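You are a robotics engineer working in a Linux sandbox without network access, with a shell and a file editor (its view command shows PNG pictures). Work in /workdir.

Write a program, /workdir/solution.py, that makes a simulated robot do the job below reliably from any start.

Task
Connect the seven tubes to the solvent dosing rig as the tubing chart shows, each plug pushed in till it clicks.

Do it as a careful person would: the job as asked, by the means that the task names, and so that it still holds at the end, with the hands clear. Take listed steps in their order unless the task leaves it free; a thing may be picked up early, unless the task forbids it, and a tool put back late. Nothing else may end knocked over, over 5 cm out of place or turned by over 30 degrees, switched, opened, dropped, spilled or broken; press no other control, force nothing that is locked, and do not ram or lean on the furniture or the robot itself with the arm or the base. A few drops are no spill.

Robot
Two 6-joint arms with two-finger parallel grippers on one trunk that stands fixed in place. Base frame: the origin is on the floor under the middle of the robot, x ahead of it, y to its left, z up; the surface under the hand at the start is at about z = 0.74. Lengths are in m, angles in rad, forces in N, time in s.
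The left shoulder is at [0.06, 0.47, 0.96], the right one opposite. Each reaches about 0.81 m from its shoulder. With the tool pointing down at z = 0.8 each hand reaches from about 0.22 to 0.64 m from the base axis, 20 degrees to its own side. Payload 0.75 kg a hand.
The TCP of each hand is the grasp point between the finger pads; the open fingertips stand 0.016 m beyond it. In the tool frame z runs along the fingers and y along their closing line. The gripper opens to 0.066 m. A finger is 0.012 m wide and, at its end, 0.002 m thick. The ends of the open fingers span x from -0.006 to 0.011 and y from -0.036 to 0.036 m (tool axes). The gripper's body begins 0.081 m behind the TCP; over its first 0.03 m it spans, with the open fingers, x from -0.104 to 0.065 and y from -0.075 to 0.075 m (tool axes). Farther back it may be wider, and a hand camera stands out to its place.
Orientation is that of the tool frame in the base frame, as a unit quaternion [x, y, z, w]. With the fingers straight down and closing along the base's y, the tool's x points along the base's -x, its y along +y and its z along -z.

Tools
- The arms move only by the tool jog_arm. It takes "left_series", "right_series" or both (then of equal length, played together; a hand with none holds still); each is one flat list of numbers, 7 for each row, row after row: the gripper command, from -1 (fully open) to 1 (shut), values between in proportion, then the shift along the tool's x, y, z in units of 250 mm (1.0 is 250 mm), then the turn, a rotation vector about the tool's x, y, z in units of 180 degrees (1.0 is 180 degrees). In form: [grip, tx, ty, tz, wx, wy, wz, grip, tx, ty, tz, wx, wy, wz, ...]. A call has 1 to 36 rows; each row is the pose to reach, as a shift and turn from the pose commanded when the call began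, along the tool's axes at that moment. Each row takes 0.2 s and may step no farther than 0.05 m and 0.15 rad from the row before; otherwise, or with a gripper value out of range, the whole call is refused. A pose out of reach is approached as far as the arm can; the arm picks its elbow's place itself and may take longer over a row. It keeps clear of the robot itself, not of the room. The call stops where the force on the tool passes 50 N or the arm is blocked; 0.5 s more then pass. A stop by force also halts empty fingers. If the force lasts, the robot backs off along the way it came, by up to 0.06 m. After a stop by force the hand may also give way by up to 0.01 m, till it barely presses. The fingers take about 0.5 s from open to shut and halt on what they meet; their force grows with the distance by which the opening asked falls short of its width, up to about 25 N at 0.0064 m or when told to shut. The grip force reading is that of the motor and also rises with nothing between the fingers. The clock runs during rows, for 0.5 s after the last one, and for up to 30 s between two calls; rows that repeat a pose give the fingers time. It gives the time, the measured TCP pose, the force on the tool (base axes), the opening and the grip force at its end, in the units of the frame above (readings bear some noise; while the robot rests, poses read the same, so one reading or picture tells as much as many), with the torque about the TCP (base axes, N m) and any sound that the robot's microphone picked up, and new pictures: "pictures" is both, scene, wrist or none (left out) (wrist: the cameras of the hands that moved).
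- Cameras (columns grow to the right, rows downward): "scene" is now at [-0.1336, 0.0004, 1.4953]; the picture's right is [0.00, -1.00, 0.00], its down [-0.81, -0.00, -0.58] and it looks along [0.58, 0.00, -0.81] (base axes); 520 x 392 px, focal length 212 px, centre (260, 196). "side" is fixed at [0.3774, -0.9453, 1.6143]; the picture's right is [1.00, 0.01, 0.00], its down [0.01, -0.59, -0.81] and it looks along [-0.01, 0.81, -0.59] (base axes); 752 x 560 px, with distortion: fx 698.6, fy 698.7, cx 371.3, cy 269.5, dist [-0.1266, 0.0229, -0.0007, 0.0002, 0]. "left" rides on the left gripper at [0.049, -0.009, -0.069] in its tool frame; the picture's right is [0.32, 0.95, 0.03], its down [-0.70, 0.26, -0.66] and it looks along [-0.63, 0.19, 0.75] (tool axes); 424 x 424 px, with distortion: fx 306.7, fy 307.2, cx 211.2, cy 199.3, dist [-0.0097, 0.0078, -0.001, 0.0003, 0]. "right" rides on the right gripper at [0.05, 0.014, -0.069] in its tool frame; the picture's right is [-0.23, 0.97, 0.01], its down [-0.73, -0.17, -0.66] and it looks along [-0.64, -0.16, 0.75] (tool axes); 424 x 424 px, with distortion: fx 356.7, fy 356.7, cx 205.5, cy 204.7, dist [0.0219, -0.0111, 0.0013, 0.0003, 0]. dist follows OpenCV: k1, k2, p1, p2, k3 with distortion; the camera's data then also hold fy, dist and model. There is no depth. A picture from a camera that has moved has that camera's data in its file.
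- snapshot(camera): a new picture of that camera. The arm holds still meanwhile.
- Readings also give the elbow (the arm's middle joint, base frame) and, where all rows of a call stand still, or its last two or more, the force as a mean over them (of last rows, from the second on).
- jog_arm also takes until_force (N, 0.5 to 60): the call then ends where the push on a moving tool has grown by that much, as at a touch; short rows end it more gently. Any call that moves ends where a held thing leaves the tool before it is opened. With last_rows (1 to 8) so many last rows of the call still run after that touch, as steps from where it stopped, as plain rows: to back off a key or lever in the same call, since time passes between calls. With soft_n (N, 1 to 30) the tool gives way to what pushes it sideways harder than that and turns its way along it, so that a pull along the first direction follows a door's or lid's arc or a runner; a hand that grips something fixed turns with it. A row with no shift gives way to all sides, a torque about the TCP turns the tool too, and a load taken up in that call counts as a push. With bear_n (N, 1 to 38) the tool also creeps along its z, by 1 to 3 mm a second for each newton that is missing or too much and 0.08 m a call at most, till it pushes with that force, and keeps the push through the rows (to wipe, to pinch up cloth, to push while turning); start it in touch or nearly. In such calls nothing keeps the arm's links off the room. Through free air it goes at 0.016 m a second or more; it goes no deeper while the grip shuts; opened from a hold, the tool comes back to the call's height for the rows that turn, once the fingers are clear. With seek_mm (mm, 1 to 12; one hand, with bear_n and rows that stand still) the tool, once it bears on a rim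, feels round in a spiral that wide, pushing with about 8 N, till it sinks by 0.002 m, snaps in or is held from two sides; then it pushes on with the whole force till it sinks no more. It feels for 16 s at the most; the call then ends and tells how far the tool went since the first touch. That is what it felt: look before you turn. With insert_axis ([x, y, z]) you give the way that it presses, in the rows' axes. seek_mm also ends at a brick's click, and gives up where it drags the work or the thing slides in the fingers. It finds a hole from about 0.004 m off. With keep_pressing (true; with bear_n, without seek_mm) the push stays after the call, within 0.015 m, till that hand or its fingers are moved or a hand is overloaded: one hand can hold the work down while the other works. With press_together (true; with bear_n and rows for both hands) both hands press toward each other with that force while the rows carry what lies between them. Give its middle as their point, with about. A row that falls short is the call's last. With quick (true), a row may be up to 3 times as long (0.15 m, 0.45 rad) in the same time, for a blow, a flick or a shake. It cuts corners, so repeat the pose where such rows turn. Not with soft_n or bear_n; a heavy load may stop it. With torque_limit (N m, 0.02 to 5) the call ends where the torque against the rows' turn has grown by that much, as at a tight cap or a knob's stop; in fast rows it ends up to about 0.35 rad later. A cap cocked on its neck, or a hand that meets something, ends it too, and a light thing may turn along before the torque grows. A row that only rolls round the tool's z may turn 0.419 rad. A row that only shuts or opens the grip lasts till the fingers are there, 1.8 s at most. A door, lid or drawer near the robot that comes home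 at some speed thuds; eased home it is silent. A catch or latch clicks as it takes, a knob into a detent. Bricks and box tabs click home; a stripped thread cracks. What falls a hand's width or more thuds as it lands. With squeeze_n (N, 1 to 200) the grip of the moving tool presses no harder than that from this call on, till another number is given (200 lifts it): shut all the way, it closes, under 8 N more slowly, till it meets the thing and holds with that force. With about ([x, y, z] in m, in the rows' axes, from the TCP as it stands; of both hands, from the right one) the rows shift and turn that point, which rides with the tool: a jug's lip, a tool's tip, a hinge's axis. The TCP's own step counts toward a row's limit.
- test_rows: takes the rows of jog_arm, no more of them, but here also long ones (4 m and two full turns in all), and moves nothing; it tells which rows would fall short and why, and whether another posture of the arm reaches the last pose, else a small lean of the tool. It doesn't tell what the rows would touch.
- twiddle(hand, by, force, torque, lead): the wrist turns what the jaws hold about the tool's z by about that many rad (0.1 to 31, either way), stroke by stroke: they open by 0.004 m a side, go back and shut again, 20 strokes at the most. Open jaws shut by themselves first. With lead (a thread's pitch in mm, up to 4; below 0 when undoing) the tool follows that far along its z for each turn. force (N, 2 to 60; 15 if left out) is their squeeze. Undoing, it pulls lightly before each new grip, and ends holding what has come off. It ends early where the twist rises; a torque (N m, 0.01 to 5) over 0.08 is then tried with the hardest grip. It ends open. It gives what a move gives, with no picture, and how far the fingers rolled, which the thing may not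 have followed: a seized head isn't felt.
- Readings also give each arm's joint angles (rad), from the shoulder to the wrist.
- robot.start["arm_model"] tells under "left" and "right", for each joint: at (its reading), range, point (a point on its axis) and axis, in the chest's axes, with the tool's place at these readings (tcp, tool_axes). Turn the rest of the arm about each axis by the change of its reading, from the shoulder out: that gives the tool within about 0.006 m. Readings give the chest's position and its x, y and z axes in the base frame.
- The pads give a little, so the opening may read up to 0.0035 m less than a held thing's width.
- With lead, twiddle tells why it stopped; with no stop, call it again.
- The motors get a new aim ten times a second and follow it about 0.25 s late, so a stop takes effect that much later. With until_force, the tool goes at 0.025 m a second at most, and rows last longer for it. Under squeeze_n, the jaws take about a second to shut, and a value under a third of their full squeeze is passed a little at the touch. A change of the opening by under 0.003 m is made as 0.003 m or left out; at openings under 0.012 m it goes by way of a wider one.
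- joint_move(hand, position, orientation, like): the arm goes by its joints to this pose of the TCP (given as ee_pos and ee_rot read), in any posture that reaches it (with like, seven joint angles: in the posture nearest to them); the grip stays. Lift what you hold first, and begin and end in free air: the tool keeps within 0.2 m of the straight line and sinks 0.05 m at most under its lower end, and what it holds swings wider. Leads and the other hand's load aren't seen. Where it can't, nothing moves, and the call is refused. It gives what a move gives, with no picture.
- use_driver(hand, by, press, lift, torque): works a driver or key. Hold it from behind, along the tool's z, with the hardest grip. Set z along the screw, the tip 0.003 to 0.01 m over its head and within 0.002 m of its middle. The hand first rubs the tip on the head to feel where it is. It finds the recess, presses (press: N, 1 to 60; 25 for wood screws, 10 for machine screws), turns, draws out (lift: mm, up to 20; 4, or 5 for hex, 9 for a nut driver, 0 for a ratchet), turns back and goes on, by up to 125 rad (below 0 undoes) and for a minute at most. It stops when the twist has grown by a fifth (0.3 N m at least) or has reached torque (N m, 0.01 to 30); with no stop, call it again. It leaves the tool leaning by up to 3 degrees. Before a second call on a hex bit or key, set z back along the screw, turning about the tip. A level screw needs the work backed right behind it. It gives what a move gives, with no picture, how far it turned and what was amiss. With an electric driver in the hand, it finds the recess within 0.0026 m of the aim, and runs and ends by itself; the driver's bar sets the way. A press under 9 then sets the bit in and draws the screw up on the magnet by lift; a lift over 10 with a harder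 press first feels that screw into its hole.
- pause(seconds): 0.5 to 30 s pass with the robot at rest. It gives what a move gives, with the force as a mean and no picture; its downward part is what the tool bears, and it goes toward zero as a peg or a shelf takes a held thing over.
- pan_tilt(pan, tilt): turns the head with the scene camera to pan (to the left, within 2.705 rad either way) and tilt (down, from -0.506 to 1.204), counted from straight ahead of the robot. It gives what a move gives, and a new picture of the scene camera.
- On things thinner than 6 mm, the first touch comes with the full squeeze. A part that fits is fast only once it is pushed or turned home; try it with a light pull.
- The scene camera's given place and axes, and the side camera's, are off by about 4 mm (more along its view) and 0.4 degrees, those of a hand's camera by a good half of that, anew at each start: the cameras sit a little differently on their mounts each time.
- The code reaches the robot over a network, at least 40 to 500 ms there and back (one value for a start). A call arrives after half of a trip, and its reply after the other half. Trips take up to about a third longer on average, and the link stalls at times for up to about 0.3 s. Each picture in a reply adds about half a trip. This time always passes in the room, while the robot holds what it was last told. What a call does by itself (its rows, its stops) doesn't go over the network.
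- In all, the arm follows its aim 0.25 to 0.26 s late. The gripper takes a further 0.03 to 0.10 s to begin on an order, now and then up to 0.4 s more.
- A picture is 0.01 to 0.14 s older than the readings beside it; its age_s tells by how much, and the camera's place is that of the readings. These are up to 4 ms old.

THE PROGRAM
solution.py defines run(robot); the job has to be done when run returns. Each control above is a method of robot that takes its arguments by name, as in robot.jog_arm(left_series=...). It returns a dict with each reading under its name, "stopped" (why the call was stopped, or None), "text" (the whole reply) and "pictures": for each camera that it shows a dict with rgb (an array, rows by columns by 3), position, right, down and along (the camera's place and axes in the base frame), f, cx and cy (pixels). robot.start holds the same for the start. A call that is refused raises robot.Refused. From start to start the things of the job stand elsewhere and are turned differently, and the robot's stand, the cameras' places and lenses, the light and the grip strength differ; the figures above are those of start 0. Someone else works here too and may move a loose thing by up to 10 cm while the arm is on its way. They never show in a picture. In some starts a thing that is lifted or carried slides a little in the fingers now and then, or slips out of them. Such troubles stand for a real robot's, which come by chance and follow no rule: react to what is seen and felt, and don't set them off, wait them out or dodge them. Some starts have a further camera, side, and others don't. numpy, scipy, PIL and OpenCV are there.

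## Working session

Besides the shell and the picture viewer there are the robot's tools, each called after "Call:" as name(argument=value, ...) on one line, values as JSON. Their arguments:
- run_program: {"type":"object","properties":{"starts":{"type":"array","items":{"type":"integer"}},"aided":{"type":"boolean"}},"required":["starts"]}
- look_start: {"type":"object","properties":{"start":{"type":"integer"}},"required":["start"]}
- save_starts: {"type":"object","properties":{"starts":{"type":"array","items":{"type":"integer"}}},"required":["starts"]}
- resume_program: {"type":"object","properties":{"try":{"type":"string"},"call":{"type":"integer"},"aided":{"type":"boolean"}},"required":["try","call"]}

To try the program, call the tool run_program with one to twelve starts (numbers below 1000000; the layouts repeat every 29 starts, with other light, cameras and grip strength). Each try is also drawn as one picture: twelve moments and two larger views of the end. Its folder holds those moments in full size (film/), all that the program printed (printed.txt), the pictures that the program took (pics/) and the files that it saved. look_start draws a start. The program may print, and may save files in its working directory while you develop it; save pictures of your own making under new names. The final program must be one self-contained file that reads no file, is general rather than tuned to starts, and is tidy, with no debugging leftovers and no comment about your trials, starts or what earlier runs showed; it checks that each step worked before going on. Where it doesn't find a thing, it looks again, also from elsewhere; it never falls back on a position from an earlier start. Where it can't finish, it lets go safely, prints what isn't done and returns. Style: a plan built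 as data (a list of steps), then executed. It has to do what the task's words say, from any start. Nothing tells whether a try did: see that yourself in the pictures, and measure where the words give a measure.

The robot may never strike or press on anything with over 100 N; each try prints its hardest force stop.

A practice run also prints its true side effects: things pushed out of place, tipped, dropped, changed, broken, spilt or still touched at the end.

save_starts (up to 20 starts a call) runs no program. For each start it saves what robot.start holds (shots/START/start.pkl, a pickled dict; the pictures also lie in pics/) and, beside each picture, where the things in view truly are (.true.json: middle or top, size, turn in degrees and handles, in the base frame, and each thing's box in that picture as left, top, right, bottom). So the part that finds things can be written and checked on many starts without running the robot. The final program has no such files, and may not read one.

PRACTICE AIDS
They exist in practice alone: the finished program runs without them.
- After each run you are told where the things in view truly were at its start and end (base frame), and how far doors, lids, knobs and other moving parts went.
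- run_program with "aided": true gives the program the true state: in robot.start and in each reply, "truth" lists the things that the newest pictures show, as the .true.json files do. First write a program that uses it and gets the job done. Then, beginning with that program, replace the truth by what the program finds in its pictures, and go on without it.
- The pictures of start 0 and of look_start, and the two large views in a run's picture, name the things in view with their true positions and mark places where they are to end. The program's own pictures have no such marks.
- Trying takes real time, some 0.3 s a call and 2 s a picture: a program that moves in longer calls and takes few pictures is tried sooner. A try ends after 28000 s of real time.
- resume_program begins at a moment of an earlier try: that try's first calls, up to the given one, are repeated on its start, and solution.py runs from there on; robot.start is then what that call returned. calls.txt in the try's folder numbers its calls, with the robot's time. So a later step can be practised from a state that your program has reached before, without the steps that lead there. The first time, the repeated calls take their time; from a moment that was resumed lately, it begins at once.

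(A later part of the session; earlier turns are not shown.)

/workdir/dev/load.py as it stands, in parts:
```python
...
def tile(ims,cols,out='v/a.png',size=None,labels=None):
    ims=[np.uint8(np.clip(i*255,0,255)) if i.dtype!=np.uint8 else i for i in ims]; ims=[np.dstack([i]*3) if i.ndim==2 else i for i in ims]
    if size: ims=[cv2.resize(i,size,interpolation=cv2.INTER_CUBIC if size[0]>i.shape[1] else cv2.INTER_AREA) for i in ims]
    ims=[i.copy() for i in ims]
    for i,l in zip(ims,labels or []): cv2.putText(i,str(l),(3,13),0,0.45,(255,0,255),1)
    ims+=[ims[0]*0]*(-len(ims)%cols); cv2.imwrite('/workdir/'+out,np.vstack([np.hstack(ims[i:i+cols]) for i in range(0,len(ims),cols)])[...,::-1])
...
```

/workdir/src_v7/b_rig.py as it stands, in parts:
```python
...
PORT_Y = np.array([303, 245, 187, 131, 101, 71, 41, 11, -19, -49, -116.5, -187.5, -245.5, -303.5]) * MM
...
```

Call:
run_program(starts=[29018,30092,31166,32240,33315,34389,35463,36537,37611,38685])

```text
start 29018: the program ran to its end; ended at 1379 s after 516 calls; force stops 0; side effects: none; picture: runs/023_start29018/film.png
truly, at the start (base frame, m): red tube middle [0.401, 0.213, 0.753]; red tube plug middle [0.383, 0.441, 0.754], turned 2.0 degrees; red tube plug middle [0.386, -0.008, 0.754], turned -21.0 degrees; orange tube middle [0.274, 0.022, 0.751]; orange tube plug middle [0.314, 0.232, 0.754], turned -26.0 degrees; orange tube plug middle [0.374, -0.159, 0.754], turned 59.0 degrees; yellow tube middle [0.46, 0.174, 0.752]; yellow tube plug middle [0.509, 0.397, 0.754], turned -13.0 degrees; yellow tube plug middle [0.479, -0.049, 0.754], turned 21.0 degrees; green tube middle [0.485, 0.177, 0.751]; green tube plug middle [0.445, 0.405, 0.754], turned 9.0 degrees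; green tube plug middle [0.529, -0.05, 0.754], turned 12.0 degrees; blue tube middle [0.528, -0.004, 0.751]; blue tube plug middle [0.525, 0.227, 0.754], turned 3.0 degrees; blue tube plug middle [0.497, -0.231, 0.754], turned -19.0 degrees; purple tube middle [0.398, 0.252, 0.752]
truly, at the end (base frame, m): red tube middle [0.448, 0.337, 0.77]; red tube plug middle [0.558, 0.447, 0.792], turned -91.0 degrees; red tube plug middle [0.554, 0.238, 0.792], turned -90.0 degrees; orange tube middle [0.442, 0.301, 0.771]; orange tube plug middle [0.557, 0.387, 0.792], turned -87.0 degrees; yellow tube middle [0.437, 0.302, 0.769]; yellow tube plug middle [0.555, 0.327, 0.792], turned 84.0 degrees; yellow tube plug middle [0.555, 0.269, 0.792], turned 90.0 degrees; green tube middle [0.449, 0.06, 0.769]; green tube plug middle [0.552, 0.146, 0.792], turned -93.0 degrees; green tube plug middle [0.548, -0.06, 0.792], turned -90.0 degrees; blue tube middle [0.456, 0.026, 0.77]; blue tube plug middle [0.552, 0.176, 0.792], turned -87.0 degrees; blue tube plug middle [0.547, -0.12, 0.792], turned 90.0 degrees; purple tube middle [0.453, -0.03, 0.776]; purple tube plug middle [0.552, 0.114, 0.792], turned -90.0 degrees
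All seven tubes are connected as the chart shows.

start 30092: the program ran to its end; ended at 1238 s after 478 calls; force stops 0; side effects: none; picture: runs/023_start30092/film.png
truly, at the start (base frame, m): red tube middle [0.436, 0.227, 0.746]; red tube plug middle [0.528, 0.432, 0.75], turned -34.0 degrees; red tube plug middle [0.411, 0.001, 0.75], turned 1.0 degrees; orange tube middle [0.32, -0.035, 0.746]; orange tube plug middle [0.321, 0.196, 0.75], turned 1.0 degrees; orange tube plug middle [0.299, -0.264, 0.75], turned -12.0 degrees; yellow tube middle [0.514, 0.266, 0.746]; yellow tube plug middle [0.559, 0.492, 0.75], turned -11.0 degrees; yellow tube plug middle [0.468, 0.039, 0.75], turned -11.0 degrees; green tube middle [0.375, 0.137, 0.746]; green tube plug middle [0.441, 0.35, 0.75], turned -28.0 degrees; green tube plug middle [0.422, -0.07, 0.75], turned 41.0 degrees; blue tube middle [0.515, 0.002, 0.748]; blue tube plug middle [0.445, 0.219, 0.75], turned 17.0 degrees; blue tube plug middle [0.542, -0.222, 0.75], turned 179.0 degrees; purple tube middle [0.337, 0.17, 0.747]
truly, at the end (base frame, m): red tube middle [0.455, 0.354, 0.765]; red tube plug middle [0.567, 0.454, 0.787], turned -88.0 degrees; red tube plug middle [0.565, 0.25, 0.787], turned 90.0 degrees; orange tube middle [0.451, 0.311, 0.765]; orange tube plug middle [0.566, 0.396, 0.787], turned -90.0 degrees; orange tube plug middle [0.564, 0.22, 0.787], turned 94.0 degrees; yellow tube middle [0.463, 0.28, 0.762]; yellow tube plug middle [0.565, 0.338, 0.787], turned -88.0 degrees; yellow tube plug middle [0.565, 0.28, 0.787], turned 93.0 degrees; green tube middle [0.451, 0.06, 0.763]; green tube plug middle [0.563, 0.159, 0.786], turned -85.0 degrees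; green tube plug middle [0.561, -0.041, 0.787], turned 94.0 degrees; blue tube middle [0.468, 0.048, 0.765]; blue tube plug middle [0.564, 0.19, 0.787], turned -90.0 degrees; blue tube plug middle [0.561, -0.099, 0.787], turned -92.0 degrees; purple tube middle [0.516, -0.041, 0.785]
All seven tubes are connected as the chart shows.

start 31166: the program ran to its end; ended at 1423 s after 473 calls; force stops 0; side effects: none; picture: runs/023_start31166/film.png
truly, at the start (base frame, m): red tube middle [0.43, 0.152, 0.749]; red tube plug middle [0.434, 0.38, 0.753], turned 16.0 degrees; red tube plug middle [0.381, -0.073, 0.753], turned -23.0 degrees; orange tube middle [0.241, 0.066, 0.739]; orange tube plug middle [0.306, 0.259, 0.753], turned -53.0 degrees; orange tube plug middle [0.288, -0.152, 0.753], turned 17.0 degrees; yellow tube middle [0.475, 0.133, 0.75]; yellow tube plug middle [0.516, 0.36, 0.753], turned -20.0 degrees; yellow tube plug middle [0.467, -0.097, 0.753], turned 4.0 degrees; green tube middle [0.357, 0.063, 0.749]; green tube plug middle [0.392, 0.293, 0.753], turned -9.0 degrees; green tube plug middle [0.323, -0.166, 0.753], turned -9.0 degrees; blue tube middle [0.501, 0.029, 0.751]; blue tube plug middle [0.499, 0.261, 0.753], turned 1.0 degrees; blue tube plug middle [0.502, -0.202, 0.753], turned 1.0 degrees; purple tube middle [0.351, 0.164, 0.749]
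truly, at the end (base frame, m): red tube middle [0.46, 0.312, 0.765]; red tube plug middle [0.575, 0.416, 0.791], turned -85.0 degrees; red tube plug middle [0.562, 0.205, 0.791], turned 92.0 degrees; orange tube middle [0.453, 0.271, 0.771]; orange tube plug middle [0.571, 0.355, 0.791], turned -95.0 degrees; orange tube plug middle [0.562, 0.173, 0.791], turned 89.0 degrees; yellow tube middle [0.449, 0.27, 0.767]; yellow tube plug middle [0.568, 0.295, 0.791], turned -93.0 degrees; yellow tube plug middle [0.564, 0.236, 0.791], turned 91.0 degrees; green tube middle [0.442, 0.011, 0.77]; green tube plug middle [0.559, 0.111, 0.791], turned -90.0 degrees; green tube plug middle [0.547, -0.096, 0.792], turned 80.0 degrees; blue tube middle [0.46, -0.001, 0.767]; blue tube plug middle [0.56, 0.142, 0.791], turned -89.0 degrees; blue tube plug middle [0.544, -0.156, 0.791], turned -92.0 degrees; purple tube middle [0.453, -0.062, 0.774]
All seven tubes are connected as the chart shows.

start 32240: the program ran to its end; ended at 1154 s after 439 calls; force stops 0; side effects: none; picture: runs/023_start32240/film.png
truly, at the start (base frame, m): red tube middle [0.455, 0.213, 0.749]; red tube plug middle [0.512, 0.434, 0.751], turned -3.0 degrees; red tube plug middle [0.395, -0.007, 0.751], turned -3.0 degrees; orange tube middle [0.304, 0.033, 0.75]; orange tube plug middle [0.286, 0.259, 0.752], turned -16.0 degrees; orange tube plug middle [0.301, -0.193, 0.751], turned -16.0 degrees; yellow tube middle [0.472, 0.166, 0.75]; yellow tube plug middle [0.449, 0.394, 0.751], turned 6.0 degrees; yellow tube plug middle [0.446, -0.058, 0.751], turned 158.0 degrees; green tube middle [0.377, 0.06, 0.748]; green tube plug middle [0.398, 0.29, 0.751],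 turned -5.0 degrees; green tube plug middle [0.356, -0.17, 0.751], turned -5.0 degrees; blue tube middle [0.517, -0.016, 0.748]; blue tube plug middle [0.537, 0.215, 0.751], turned -5.0 degrees; blue tube plug middle [0.497, -0.246, 0.751], turned -5.0 degrees; purple tube middle [0.307, 0.167, 0.75]
truly, at the end (base frame, m): red tube middle [0.468, 0.296, 0.765]; red tube plug middle [0.59, 0.384, 0.788], turned -93.0 degrees; red tube plug middle [0.566, 0.182, 0.788], turned 87.0 degrees; orange tube middle [0.459, 0.243, 0.769]; orange tube plug middle [0.583, 0.326, 0.789], turned -95.0 degrees; orange tube plug middle [0.564, 0.152, 0.789], turned 84.0 degrees; yellow tube middle [0.458, 0.258, 0.766]; yellow tube plug middle [0.577, 0.269, 0.788], turned -97.0 degrees; yellow tube plug middle [0.571, 0.212, 0.788], turned -99.0 degrees; green tube middle [0.434, 0.006, 0.766]; green tube plug middle [0.556, 0.092, 0.788], turned -95.0 degrees; green tube plug middle [0.533, -0.106, 0.788], turned 86.0 degrees; blue tube middle [0.449, -0.009, 0.764]; blue tube plug middle [0.56, 0.122, 0.789], turned -89.0 degrees; blue tube plug middle [0.526, -0.164, 0.788], turned 85.0 degrees; purple tube middle [0.438, -0.064, 0.77]
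All seven tubes are connected as the chart shows.

start 33315: the program ran to its end; ended at 1653 s after 583 calls; force stops 0; side effects: none; picture: runs/023_start33315/film.png
truly, at the start (base frame, m): red tube middle [0.428, 0.188, 0.753]; red tube plug middle [0.388, 0.402, 0.755], turned 40.0 degrees; red tube plug middle [0.42, -0.039, 0.755], turned 9.0 degrees; orange tube middle [0.336, 0.002, 0.752]; orange tube plug middle [0.268, 0.221, 0.755], turned 9.0 degrees; orange tube plug middle [0.414, -0.216, 0.755], turned 16.0 degrees; yellow tube middle [0.477, 0.171, 0.752]; yellow tube plug middle [0.476, 0.38, 0.755], turned -50.0 degrees; yellow tube plug middle [0.443, -0.04, 0.755], turned -35.0 degrees; green tube middle [0.359, 0.135, 0.752]; green tube plug middle [0.38, 0.361, 0.755], turned 6.0 degrees; green tube plug middle [0.286, -0.081, 0.755], turned -16.0 degrees; blue tube middle [0.56, 0.101, 0.752]; blue tube plug middle [0.555, 0.332, 0.755], turned 1.0 degrees; blue tube plug middle [0.564, -0.131, 0.755], turned 1.0 degrees; purple tube middle [0.34, 0.25, 0.752]
truly, at the end (base frame, m): red tube middle [0.44, 0.348, 0.769]; red tube plug middle [0.548, 0.454, 0.793], turned -86.0 degrees; red tube plug middle [0.553, 0.245, 0.793], turned 92.0 degrees; orange tube middle [0.444, 0.279, 0.77]; orange tube plug middle [0.55, 0.394, 0.793], turned -86.0 degrees; orange tube plug middle [0.553, 0.214, 0.793], turned -91.0 degrees; yellow tube middle [0.503, 0.355, 0.766]; yellow tube plug middle [0.55, 0.335, 0.793], turned -90.0 degrees; yellow tube plug middle [0.552, 0.276, 0.793], turned -89.0 degrees; green tube middle [0.45, 0.024, 0.772]; green tube plug middle [0.554, 0.152, 0.793], turned 92.0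 degrees; green tube plug middle [0.557, -0.052, 0.793], turned 89.0 degrees; blue tube middle [0.463, 0.027, 0.771]; blue tube plug middle [0.554, 0.183, 0.793], turned -88.0 degrees; blue tube plug middle [0.557, -0.112, 0.793], turned 93.0 degrees; purple tube middle [0.465, -0.016, 0.771]
Setback with the green tube: the fingers hold more than the plug
Setback with the green tube: the fingers hold more than the plug
Setback with the green tube: the fingers hold more than the plug
All seven tubes are connected as the chart shows.

start 34389: the program ran to its end; ended at 1147 s after 413 calls; force stops 0; side effects: none; picture: runs/023_start34389/film.png
truly, at the start (base frame, m): red tube middle [0.49, 0.255, 0.741]; red tube plug middle [0.454, 0.484, 0.745], turned 10.0 degrees; red tube plug middle [0.502, 0.024, 0.745], turned -3.0 degrees; orange tube middle [0.35, -0.031, 0.741]; orange tube plug middle [0.335, 0.2, 0.745], turned 8.0 degrees; orange tube plug middle [0.389, -0.255, 0.745], turned 25.0 degrees; yellow tube middle [0.423, 0.154, 0.741]; yellow tube plug middle [0.426, 0.386, 0.745], turned -3.0 degrees; yellow tube plug middle [0.429, -0.077, 0.745], turned 7.0 degrees; green tube middle [0.382, 0.114, 0.741]; green tube plug middle [0.363, 0.344, 0.745], turned -3.0 degrees; green tube plug middle [0.382, -0.117, 0.745], turned -4.0 degrees; blue tube middle [0.459, 0.109, 0.742]; blue tube plug middle [0.518, 0.328, 0.745], turned -24.0 degrees; blue tube plug middle [0.488, -0.106, 0.745], turned 22.0 degrees; purple tube middle [0.325, 0.169, 0.741]
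truly, at the end (base frame, m): red tube middle [0.494, 0.306, 0.759]; red tube plug middle [0.586, 0.434, 0.784], turned -93.0 degrees; red tube plug middle [0.574, 0.219, 0.784], turned 89.0 degrees; orange tube middle [0.463, 0.284, 0.763]; orange tube plug middle [0.582, 0.372, 0.784], turned -91.0 degrees; orange tube plug middle [0.572, 0.188, 0.783], turned 90.0 degrees; yellow tube middle [0.459, 0.29, 0.759]; yellow tube plug middle [0.579, 0.311, 0.784], turned -93.0 degrees; yellow tube plug middle [0.575, 0.251, 0.783], turned 90.0 degrees; green tube middle [0.451, 0.02, 0.758]; green tube plug middle [0.568, 0.124, 0.783], turned -90.0 degrees; green tube plug middle [0.555, -0.086, 0.783], turned 90.0 degrees; blue tube middle [0.472, 0.005, 0.758]; blue tube plug middle [0.57, 0.156, 0.784], turned -91.0 degrees; blue tube plug middle [0.55, -0.147, 0.784], turned 87.0 degrees; purple tube middle [0.462, -0.052, 0.767]
All seven tubes are connected as the chart shows.

start 35463: the program ran to its end; ended at 1029 s after 409 calls; force stops 0; side effects: none; picture: runs/023_start35463/film.png
truly, at the start (base frame, m): red tube middle [0.467, 0.125, 0.745]; red tube plug middle [0.431, 0.353, 0.749], turned 7.0 degrees; red tube plug middle [0.531, -0.096, 0.749], turned 25.0 degrees; orange tube middle [0.309, 0.076, 0.747]; orange tube plug middle [0.313, 0.302, 0.749], turned -5.0 degrees; orange tube plug middle [0.257, -0.147, 0.749], turned -18.0 degrees; yellow tube middle [0.464, 0.165, 0.746]; yellow tube plug middle [0.497, 0.365, 0.749], turned -60.0 degrees; yellow tube plug middle [0.437, -0.06, 0.749], turned -18.0 degrees; green tube middle [0.382, -0.071, 0.747]; green tube plug middle [0.377, 0.16, 0.749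], turned 1.0 degrees; green tube plug middle [0.388, -0.302, 0.749], turned 2.0 degrees; blue tube middle [0.516, 0.003, 0.745]; blue tube plug middle [0.53, 0.23, 0.749], turned 4.0 degrees; blue tube plug middle [0.425, -0.191, 0.749], turned -61.0 degrees; purple tube middle [0.34, 0.056, 0.745]
truly, at the end (base frame, m): red tube middle [0.46, 0.283, 0.765]; red tube plug middle [0.581, 0.376, 0.786], turned -94.0 degrees; red tube plug middle [0.561, 0.173, 0.786], turned 86.0 degrees; orange tube middle [0.452, 0.238, 0.765]; orange tube plug middle [0.575, 0.318, 0.786], turned -95.0 degrees; orange tube plug middle [0.557, 0.143, 0.786], turned 82.0 degrees; yellow tube middle [0.457, 0.263, 0.762]; yellow tube plug middle [0.569, 0.26, 0.786], turned -95.0 degrees; yellow tube plug middle [0.563, 0.203, 0.786], turned 88.0 degrees; green tube middle [0.431, -0.012, 0.763]; green tube plug middle [0.552, 0.082, 0.786], turned -92.0 degrees; green tube plug middle [0.533, -0.117, 0.786], turned 86.0 degrees; blue tube middle [0.508, -0.048, 0.761]; blue tube plug middle [0.555, 0.113, 0.786], turned -94.0 degrees; blue tube plug middle [0.526, -0.175, 0.786], turned 87.0 degrees; purple tube middle [0.442, -0.074, 0.77]
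All seven tubes are connected as the chart shows.

start 36537: the program ran to its end; ended at 1791 s after 585 calls; force stops 0; side effects: none; picture: runs/023_start36537/film.png
truly, at the start (base frame, m): red tube middle [0.479, 0.179, 0.746]; red tube plug middle [0.524, 0.403, 0.749], turned -1.0 degrees; red tube plug middle [0.423, -0.043, 0.749], turned -9.0 degrees; orange tube middle [0.268, 0.016, 0.746]; orange tube plug middle [0.295, 0.232, 0.749], turned -14.0 degrees; orange tube plug middle [0.245, -0.208, 0.749], turned -5.0 degrees; yellow tube middle [0.524, 0.098, 0.747]; yellow tube plug middle [0.534, 0.329, 0.749], turned 177.0 degrees; yellow tube plug middle [0.528, -0.133, 0.749], turned 4.0 degrees; green tube middle [0.357, 0.012, 0.746]; green tube plug middle [0.421, 0.224, 0.749], turned -18.0 degrees; green tube plug middle [0.337, -0.214, 0.749], turned -8.0 degrees; blue tube middle [0.531, -0.032, 0.746]; blue tube plug middle [0.573, 0.195, 0.749], turned -13.0 degrees; blue tube plug middle [0.508, -0.262, 0.749], turned -4.0 degrees; purple tube middle [0.352, 0.142, 0.746]
truly, at the end (base frame, m): red tube middle [0.469, 0.297, 0.763]; red tube plug middle [0.588, 0.394, 0.787], turned -91.0 degrees; red tube plug middle [0.57, 0.187, 0.787], turned 85.0 degrees; orange tube middle [0.467, 0.271, 0.77]; orange tube plug middle [0.583, 0.335, 0.786], turned -92.0 degrees; orange tube plug middle [0.567, 0.157, 0.787], turned 86.0 degrees; yellow tube middle [0.458, 0.256, 0.769]; yellow tube plug middle [0.578, 0.275, 0.787], turned 84.0 degrees; yellow tube plug middle [0.573, 0.218, 0.787], turned 85.0 degrees; green tube middle [0.45, -0.005, 0.764]; green tube plug middle [0.562, 0.096, 0.787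], turned 80.0 degrees; green tube plug middle [0.544, -0.107, 0.787], turned 84.0 degrees; blue tube middle [0.458, -0.014, 0.762]; blue tube plug middle [0.564, 0.126, 0.786], turned -90.0 degrees; blue tube plug middle [0.539, -0.166, 0.787], turned 85.0 degrees; purple tube middle [0.449, -0.075, 0.768]
Setback with the green tube: the tube isn't where it was seen
Setback with the blue tube: the fingers hold more than the plug
Setback with the yellow tube: the fingers hold no plug
All seven tubes are connected as the chart shows.

start 37611: the program ran to its end; ended at 1184 s after 427 calls; force stops 0; side effects: none; picture: runs/023_start37611/film.png
truly, at the start (base frame, m): red tube middle [0.49, 0.313, 0.738]; red tube plug middle [0.452, 0.541, 0.741], turned 9.0 degrees; red tube plug middle [0.536, 0.086, 0.742], turned 15.0 degrees; orange tube middle [0.302, 0.073, 0.738]; orange tube plug middle [0.259, 0.301, 0.741], turned 12.0 degrees; orange tube plug middle [0.341, -0.155, 0.741], turned 5.0 degrees; yellow tube middle [0.523, 0.206, 0.738]; yellow tube plug middle [0.527, 0.438, 0.741], turned -1.0 degrees; yellow tube plug middle [0.52, -0.026, 0.741], turned -1.0 degrees; green tube middle [0.385, 0.066, 0.738]; green tube plug middle [0.335, 0.291, 0.741], turned 6.0 degrees; green tube plug middle [0.451, -0.156, 0.741], turned 10.0 degrees; blue tube middle [0.441, 0.067, 0.738]; blue tube plug middle [0.446, 0.266, 0.741], turned -55.0 degrees; blue tube plug middle [0.536, -0.134, 0.741], turned 9.0 degrees; purple tube middle [0.328, 0.183, 0.738]
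truly, at the end (base frame, m): red tube middle [0.421, 0.347, 0.761]; red tube plug middle [0.523, 0.468, 0.78], turned -87.0 degrees; red tube plug middle [0.534, 0.258, 0.78], turned 95.0 degrees; orange tube middle [0.417, 0.306, 0.759]; orange tube plug middle [0.525, 0.407, 0.78], turned -86.0 degrees; orange tube plug middle [0.535, 0.226, 0.78], turned 97.0 degrees; yellow tube middle [0.42, 0.318, 0.755]; yellow tube plug middle [0.529, 0.347, 0.78], turned -86.0 degrees; yellow tube plug middle [0.532, 0.288, 0.779], turned 100.0 degrees; green tube middle [0.433, 0.053, 0.758]; green tube plug middle [0.538, 0.164, 0.779], turned -82.0 degrees; green tube plug middle [0.55, -0.042, 0.78], turned 96.0 degrees; blue tube middle [0.455, 0.036, 0.755]; blue tube plug middle [0.538, 0.195, 0.78], turned -85.0 degrees; blue tube plug middle [0.553, -0.102, 0.78], turned 95.0 degrees; purple tube middle [0.453, -0.02, 0.762]
Setback with the red tube: the fingers hold more than the plug
All seven tubes are connected as the chart shows.

start 38685: the program ran to its end; ended at 1143 s after 408 calls; force stops 0; side effects: none; picture: runs/023_start38685/film.png
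truly, at the start (base frame, m): red tube middle [0.406, 0.182, 0.745]; red tube plug middle [0.403, 0.411, 0.748], turned -6.0 degrees; red tube plug middle [0.386, -0.045, 0.748], turned -18.0 degrees; orange tube middle [0.302, 0.079, 0.745]; orange tube plug middle [0.323, 0.306, 0.748], turned -13.0 degrees; orange tube plug middle [0.246, -0.139, 0.748], turned -15.0 degrees; yellow tube middle [0.477, 0.1, 0.745]; yellow tube plug middle [0.463, 0.33, 0.748], turned 4.0 degrees; yellow tube plug middle [0.475, -0.131, 0.748], turned -6.0 degrees; green tube middle [0.414, -0.059, 0.745]; green tube plug middle [0.372, 0.165, 0.748], turned 10.0 degrees; green tube plug middle [0.488, -0.266, 0.748], turned 17.0 degrees; blue tube middle [0.514, 0.019, 0.745]; blue tube plug middle [0.535, 0.249, 0.748], turned -5.0 degrees; blue tube plug middle [0.493, -0.212, 0.748], turned -7.0 degrees; purple tube middle [0.351, 0.126, 0.745]
truly, at the end (base frame, m): red tube middle [0.459, 0.29, 0.765]; red tube plug middle [0.579, 0.383, 0.784], turned -89.0 degrees; red tube plug middle [0.562, 0.18, 0.785], turned 86.0 degrees; orange tube middle [0.452, 0.25, 0.764]; orange tube plug middle [0.558, 0.15, 0.785], turned 89.0 degrees; yellow tube middle [0.453, 0.26, 0.762]; yellow tube plug middle [0.569, 0.267, 0.785], turned -94.0 degrees; yellow tube plug middle [0.564, 0.21, 0.785], turned 86.0 degrees; green tube middle [0.438, -0.004, 0.761]; green tube plug middle [0.554, 0.09, 0.785], turned -92.0 degrees; green tube plug middle [0.537, -0.109, 0.785], turned 87.0 degrees; blue tube middle [0.45, -0.015, 0.761]; blue tube plug middle [0.556, 0.12, 0.785], turned -98.0 degrees; blue tube plug middle [0.532, -0.167, 0.785], turned 86.0 degrees; purple tube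 middle [0.442, -0.074, 0.768]; purple tube plug middle [0.551, 0.06, 0.785], turned -98.0 degrees
All seven tubes are connected as the chart shows.
```

```bash
cd /workdir; cat dev/ends.py; ls runs/023_start29018 runs/023_start29018/film; ls runs/023_start29018/pics | tail -5
```

```text
# ends.py cols size which try... : final inspection pictures
exec(open('/workdir/dev/load.py').read())
cols,size,which=int(sys.argv[1]),int(sys.argv[2]),eval(sys.argv[3]); ims=[];L=[]
for n in sys.argv[4:]:
    F=sorted((f for f in glob.glob(f'runs/{n}/pics/*.png') if 'scene' not in f and 'side' not in f),key=lambda f:int(os.path.basename(f).split('_')[0]))[-14:]
    F.sort(key=lambda f:-json.load(open(f[:-3]+'json'))['position'][1])
    for w in which:
        im=cv2.imread(F[w])[...,::-1]; J=json.load(open(F[w][:-3]+'json'))
        ang=np.degrees(np.arctan2(-J['down'][1],-J['right'][1]))
        im=cv2.warpAffine(im,cv2.getRotationMatrix2D((212,212),ang,1),(424,424))[110:330,52:372]
        ims.append(im); L.append(n[9:]+' '+os.path.basename(F[w])[:3])
tile(ims,cols,size=(size,size*220//320),labels=L)
runs/023_start29018:
calls.txt
film
film.png
pics
printed.txt
solution.py

runs/023_start29018/film:
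00_0s.png
01_37s.png
02_86s.png
03_142s.png
04_214s.png
05_309s.png
06_448s.png
07_627s.png
08_861s.png
09_1006s.png
10_1182s.png
11_1379s.png
556_right.png
557_right.json
557_right.png
570_right.json
570_right.png
```

```bash
cd /workdir; T=$(ls runs | grep ^023); python3 dev/ends.py 4 360 "[1,5,9,12]" $(echo "$T" | head -5); cp v/a.png v/a1.png; python3 dev/ends.py 4 360 "[1,5,9,12]" $(echo "$T" | tail -5); cp v/a.png v/a2.png; for t in $T; do echo $t $(ls runs/$t/pics/*.png | wc -l) $(ls runs/$t/pics | sort -n | tail -1); done
```

```text
023_start29018 138 570_right.png
023_start30092 125 532_right.png
023_start31166 120 523_right.png
023_start32240 130 489_right.png
023_start33315 174 640_left.png
023_start34389 109 464_right.png
023_start35463 108 460_right.png
023_start36537 179 639_right.png
023_start37611 117 479_right.png
023_start38685 112 460_right.png
```

View /workdir/v/a1.png

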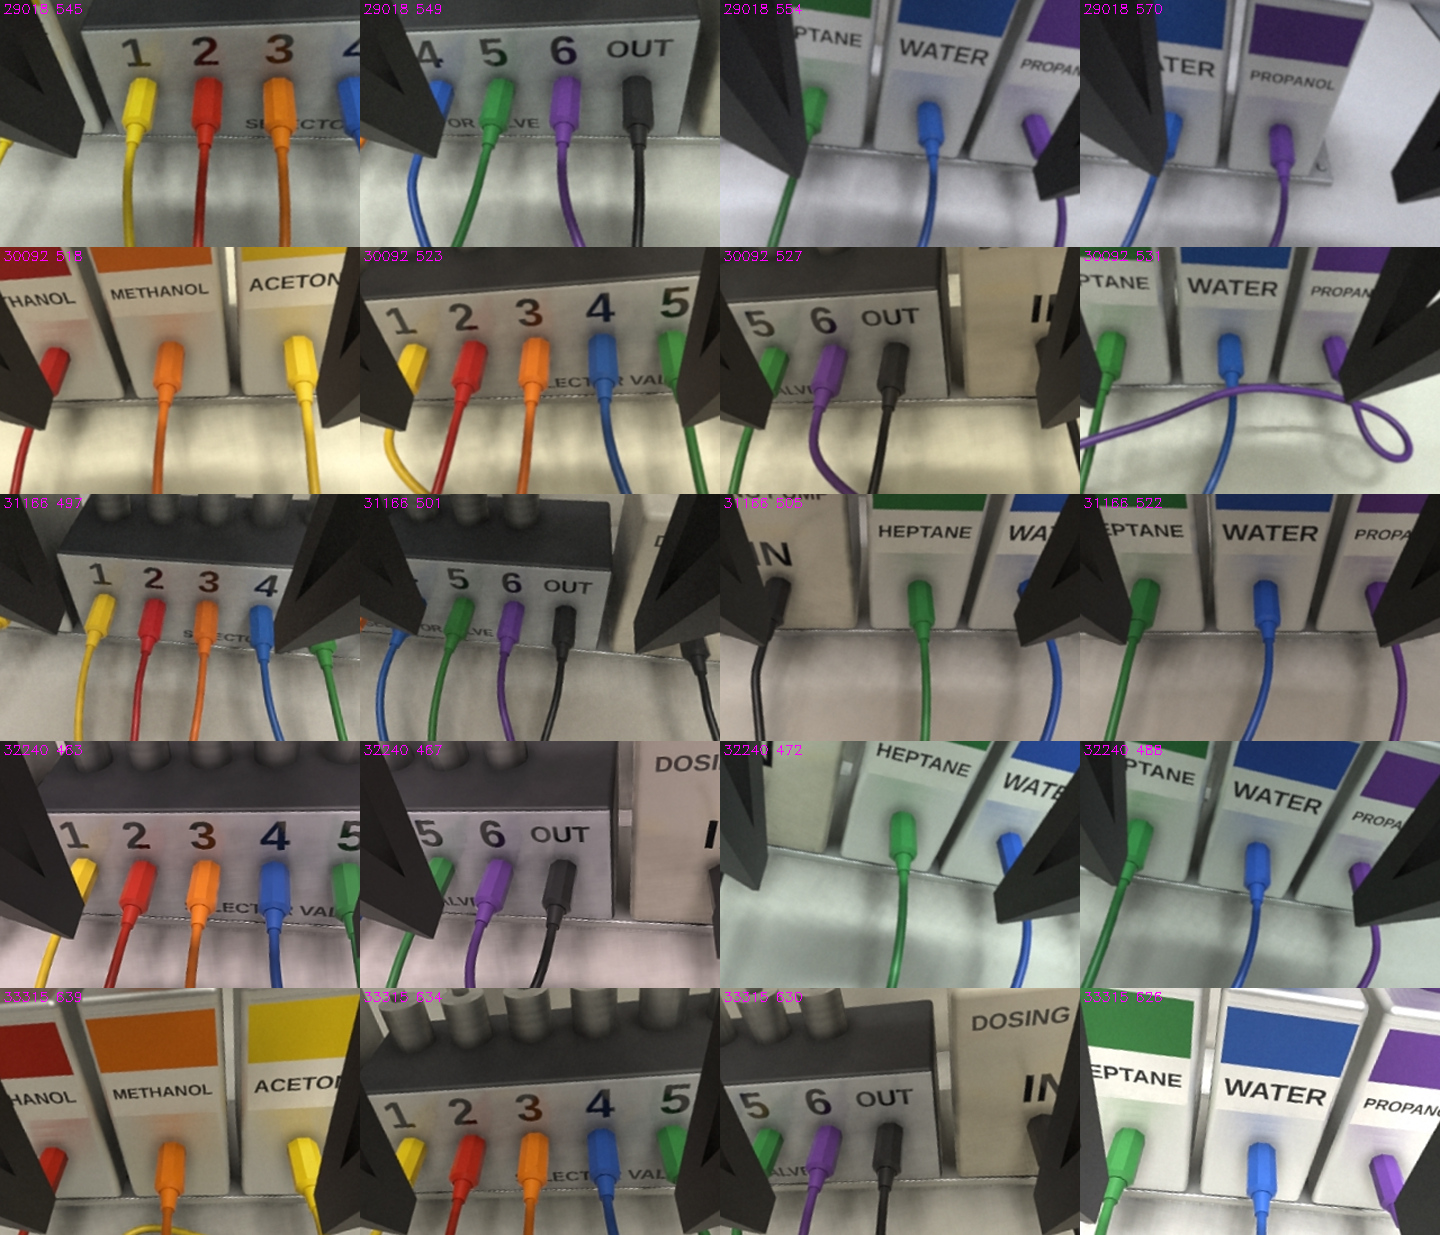

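View /workdir/v/a2.png

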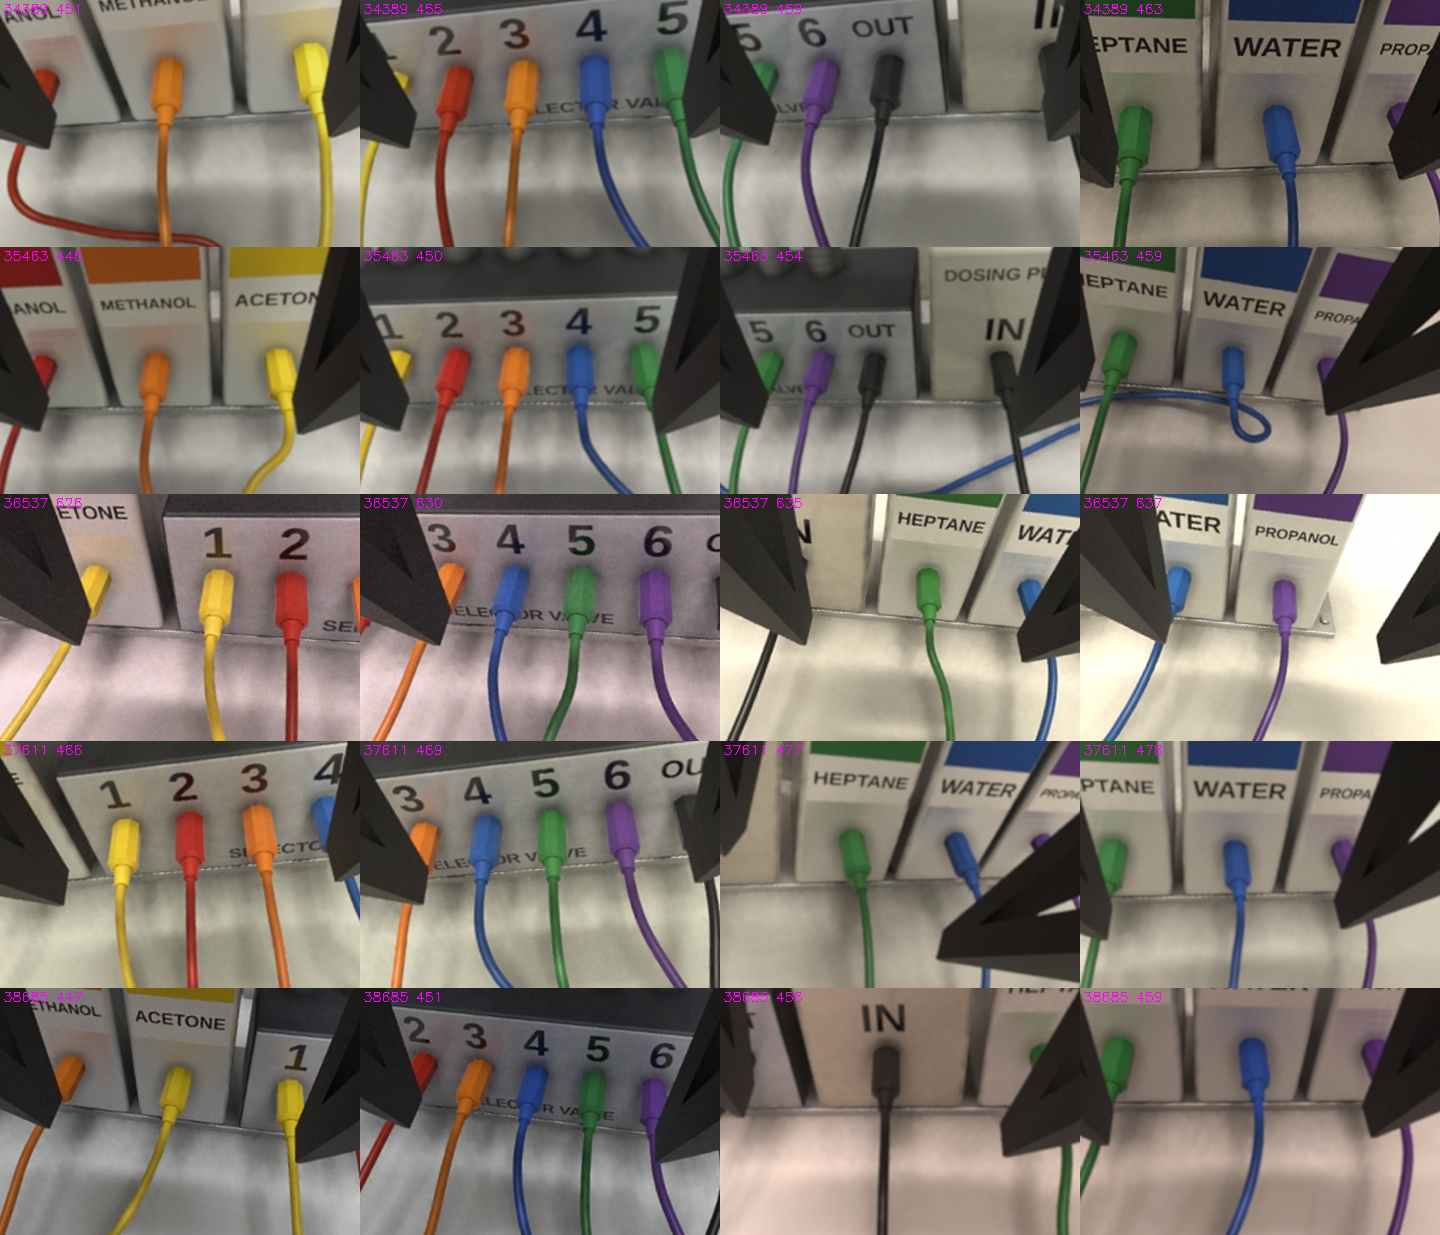

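```bash
cd /workdir; cat > /tmp/a.py <<'E'
exec(open('/workdir/dev/load.py').read())
ends={29018:[(.558,.447),(.554,.238),(.557,.387),(.555,.327),(.555,.269),(.552,.146),(.548,-.06),(.552,.176),(.552,.114),(.547,-.12)],
30092:[(.567,.454),(.565,.25),(.566,.396),(.564,.22),(.565,.338),(.565,.28),(.563,.159),(.561,-.041),(.564,.19),(.561,-.099)],
31166:[(.575,.416),(.562,.205),(.571,.355),(.562,.173),(.568,.295),(.564,.236),(.559,.111),(.547,-.096),(.56,.142),(.544,-.156)],
32240:[(.59,.384),(.566,.182),(.583,.326),(.564,.152),(.577,.269),(.571,.212),(.556,.092),(.533,-.106),(.56,.122),(.526,-.164)],
33315:[(.548,.454),(.553,.245),(.55,.394),(.553,.214),(.55,.335),(.552,.276),(.554,.152),(.557,-.052),(.554,.183),(.557,-.112)],
34389:[(.586,.434),(.574,.219),(.582,.372),(.572,.188),(.579,.311),(.575,.251),(.568,.124),(.555,-.086),(.57,.156),(.55,-.147)],
35463:[(.581,.376),(.561,.173),(.575,.318),(.557,.143),(.569,.26),(.563,.203),(.552,.082),(.533,-.117),(.555,.113),(.526,-.175)],
36537:[(.588,.394),(.57,.187),(.583,.335),(.567,.157),(.578,.275),(.573,.218),(.562,.096),(.544,-.107),(.564,.126),(.539,-.166)],
37611:[(.523,.468),(.534,.258),(.525,.407),(.535,.226),(.529,.347),(.532,.288),(.538,.164),(.55,-.042),(.538,.195),(.553,-.102)],
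38685:[(.579,.383),(.562,.18),(.558,.15),(.569,.267),(.564,.21),(.554,.09),(.537,-.109),(.556,.12),(.551,.06),(.532,-.167)]}
ims=[];L=[];charts=[]
for s,P in ends.items():
    P=np.array(P); r=P[:,0]-np.polyval(np.polyfit(P[:,1],P[:,0],1),P[:,1]); print(s,'off the line by at most',round(abs(r).max()*1e3,1),'mm')
    n=f'023_start{s}'
    F=sorted((f for f in glob.glob(f'runs/{n}/pics/*.png') if 'scene' not in f and 'side' not in f),key=lambda f:int(os.path.basename(f).split('_')[0]))[-17:]
    for port in (9,10,13):
        p=P[0]+(P[-1]-P[0])*(PORT_Y[port]-PORT_Y[0])/(PORT_Y[12]-PORT_Y[0]); p=np.r_[p,0.787]
        best=None
        for f in F[3:] if port!=9 else F:
            J=json.load(open(f[:-3]+'json')); d=p-J['position']; z=d@J['along']
            uv=np.array([d@J['right'],d@J['down']])/z*J['f']+[J['cx'],J['cy']]
            c=np.linalg.norm(uv-212)+1000*(z>0.25)
            if best is None or c<best[0]: best=(c,f,uv,J)
        c,f,uv,J=best; im=cv2.imread(f)[...,::-1]
        M=cv2.getRotationMatrix2D(tuple(map(float,uv)),np.degrees(np.arctan2(-J['down'][1],-J['right'][1])),1.4); M[:,2]+=np.array([110,110])-uv
        ims.append(cv2.warpAffine(im,M,(220,220))); L.append(f'{s} {os.path.basename(f)[:3]}')
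    charts.append(cv2.imread(f'runs/{n}/film.png')[660:860,210:450,::-1])
tile(ims,6,out='v/a1.png',labels=L); tile(charts,4,out='v/a2.png',size=(432,360),labels=list(ends))
E
python3 /tmp/a.py
```

```text
29018 off the line by at most 0.7 mm
30092 off the line by at most 0.5 mm
31166 off the line by at most 1.2 mm
32240 off the line by at most 0.8 mm
33315 off the line by at most 0.9 mm
34389 off the line by at most 1.0 mm
35463 off the line by at most 0.8 mm
36537 off the line by at most 0.6 mm
37611 off the line by at most 0.9 mm
38685 off the line by at most 0.9 mm
```

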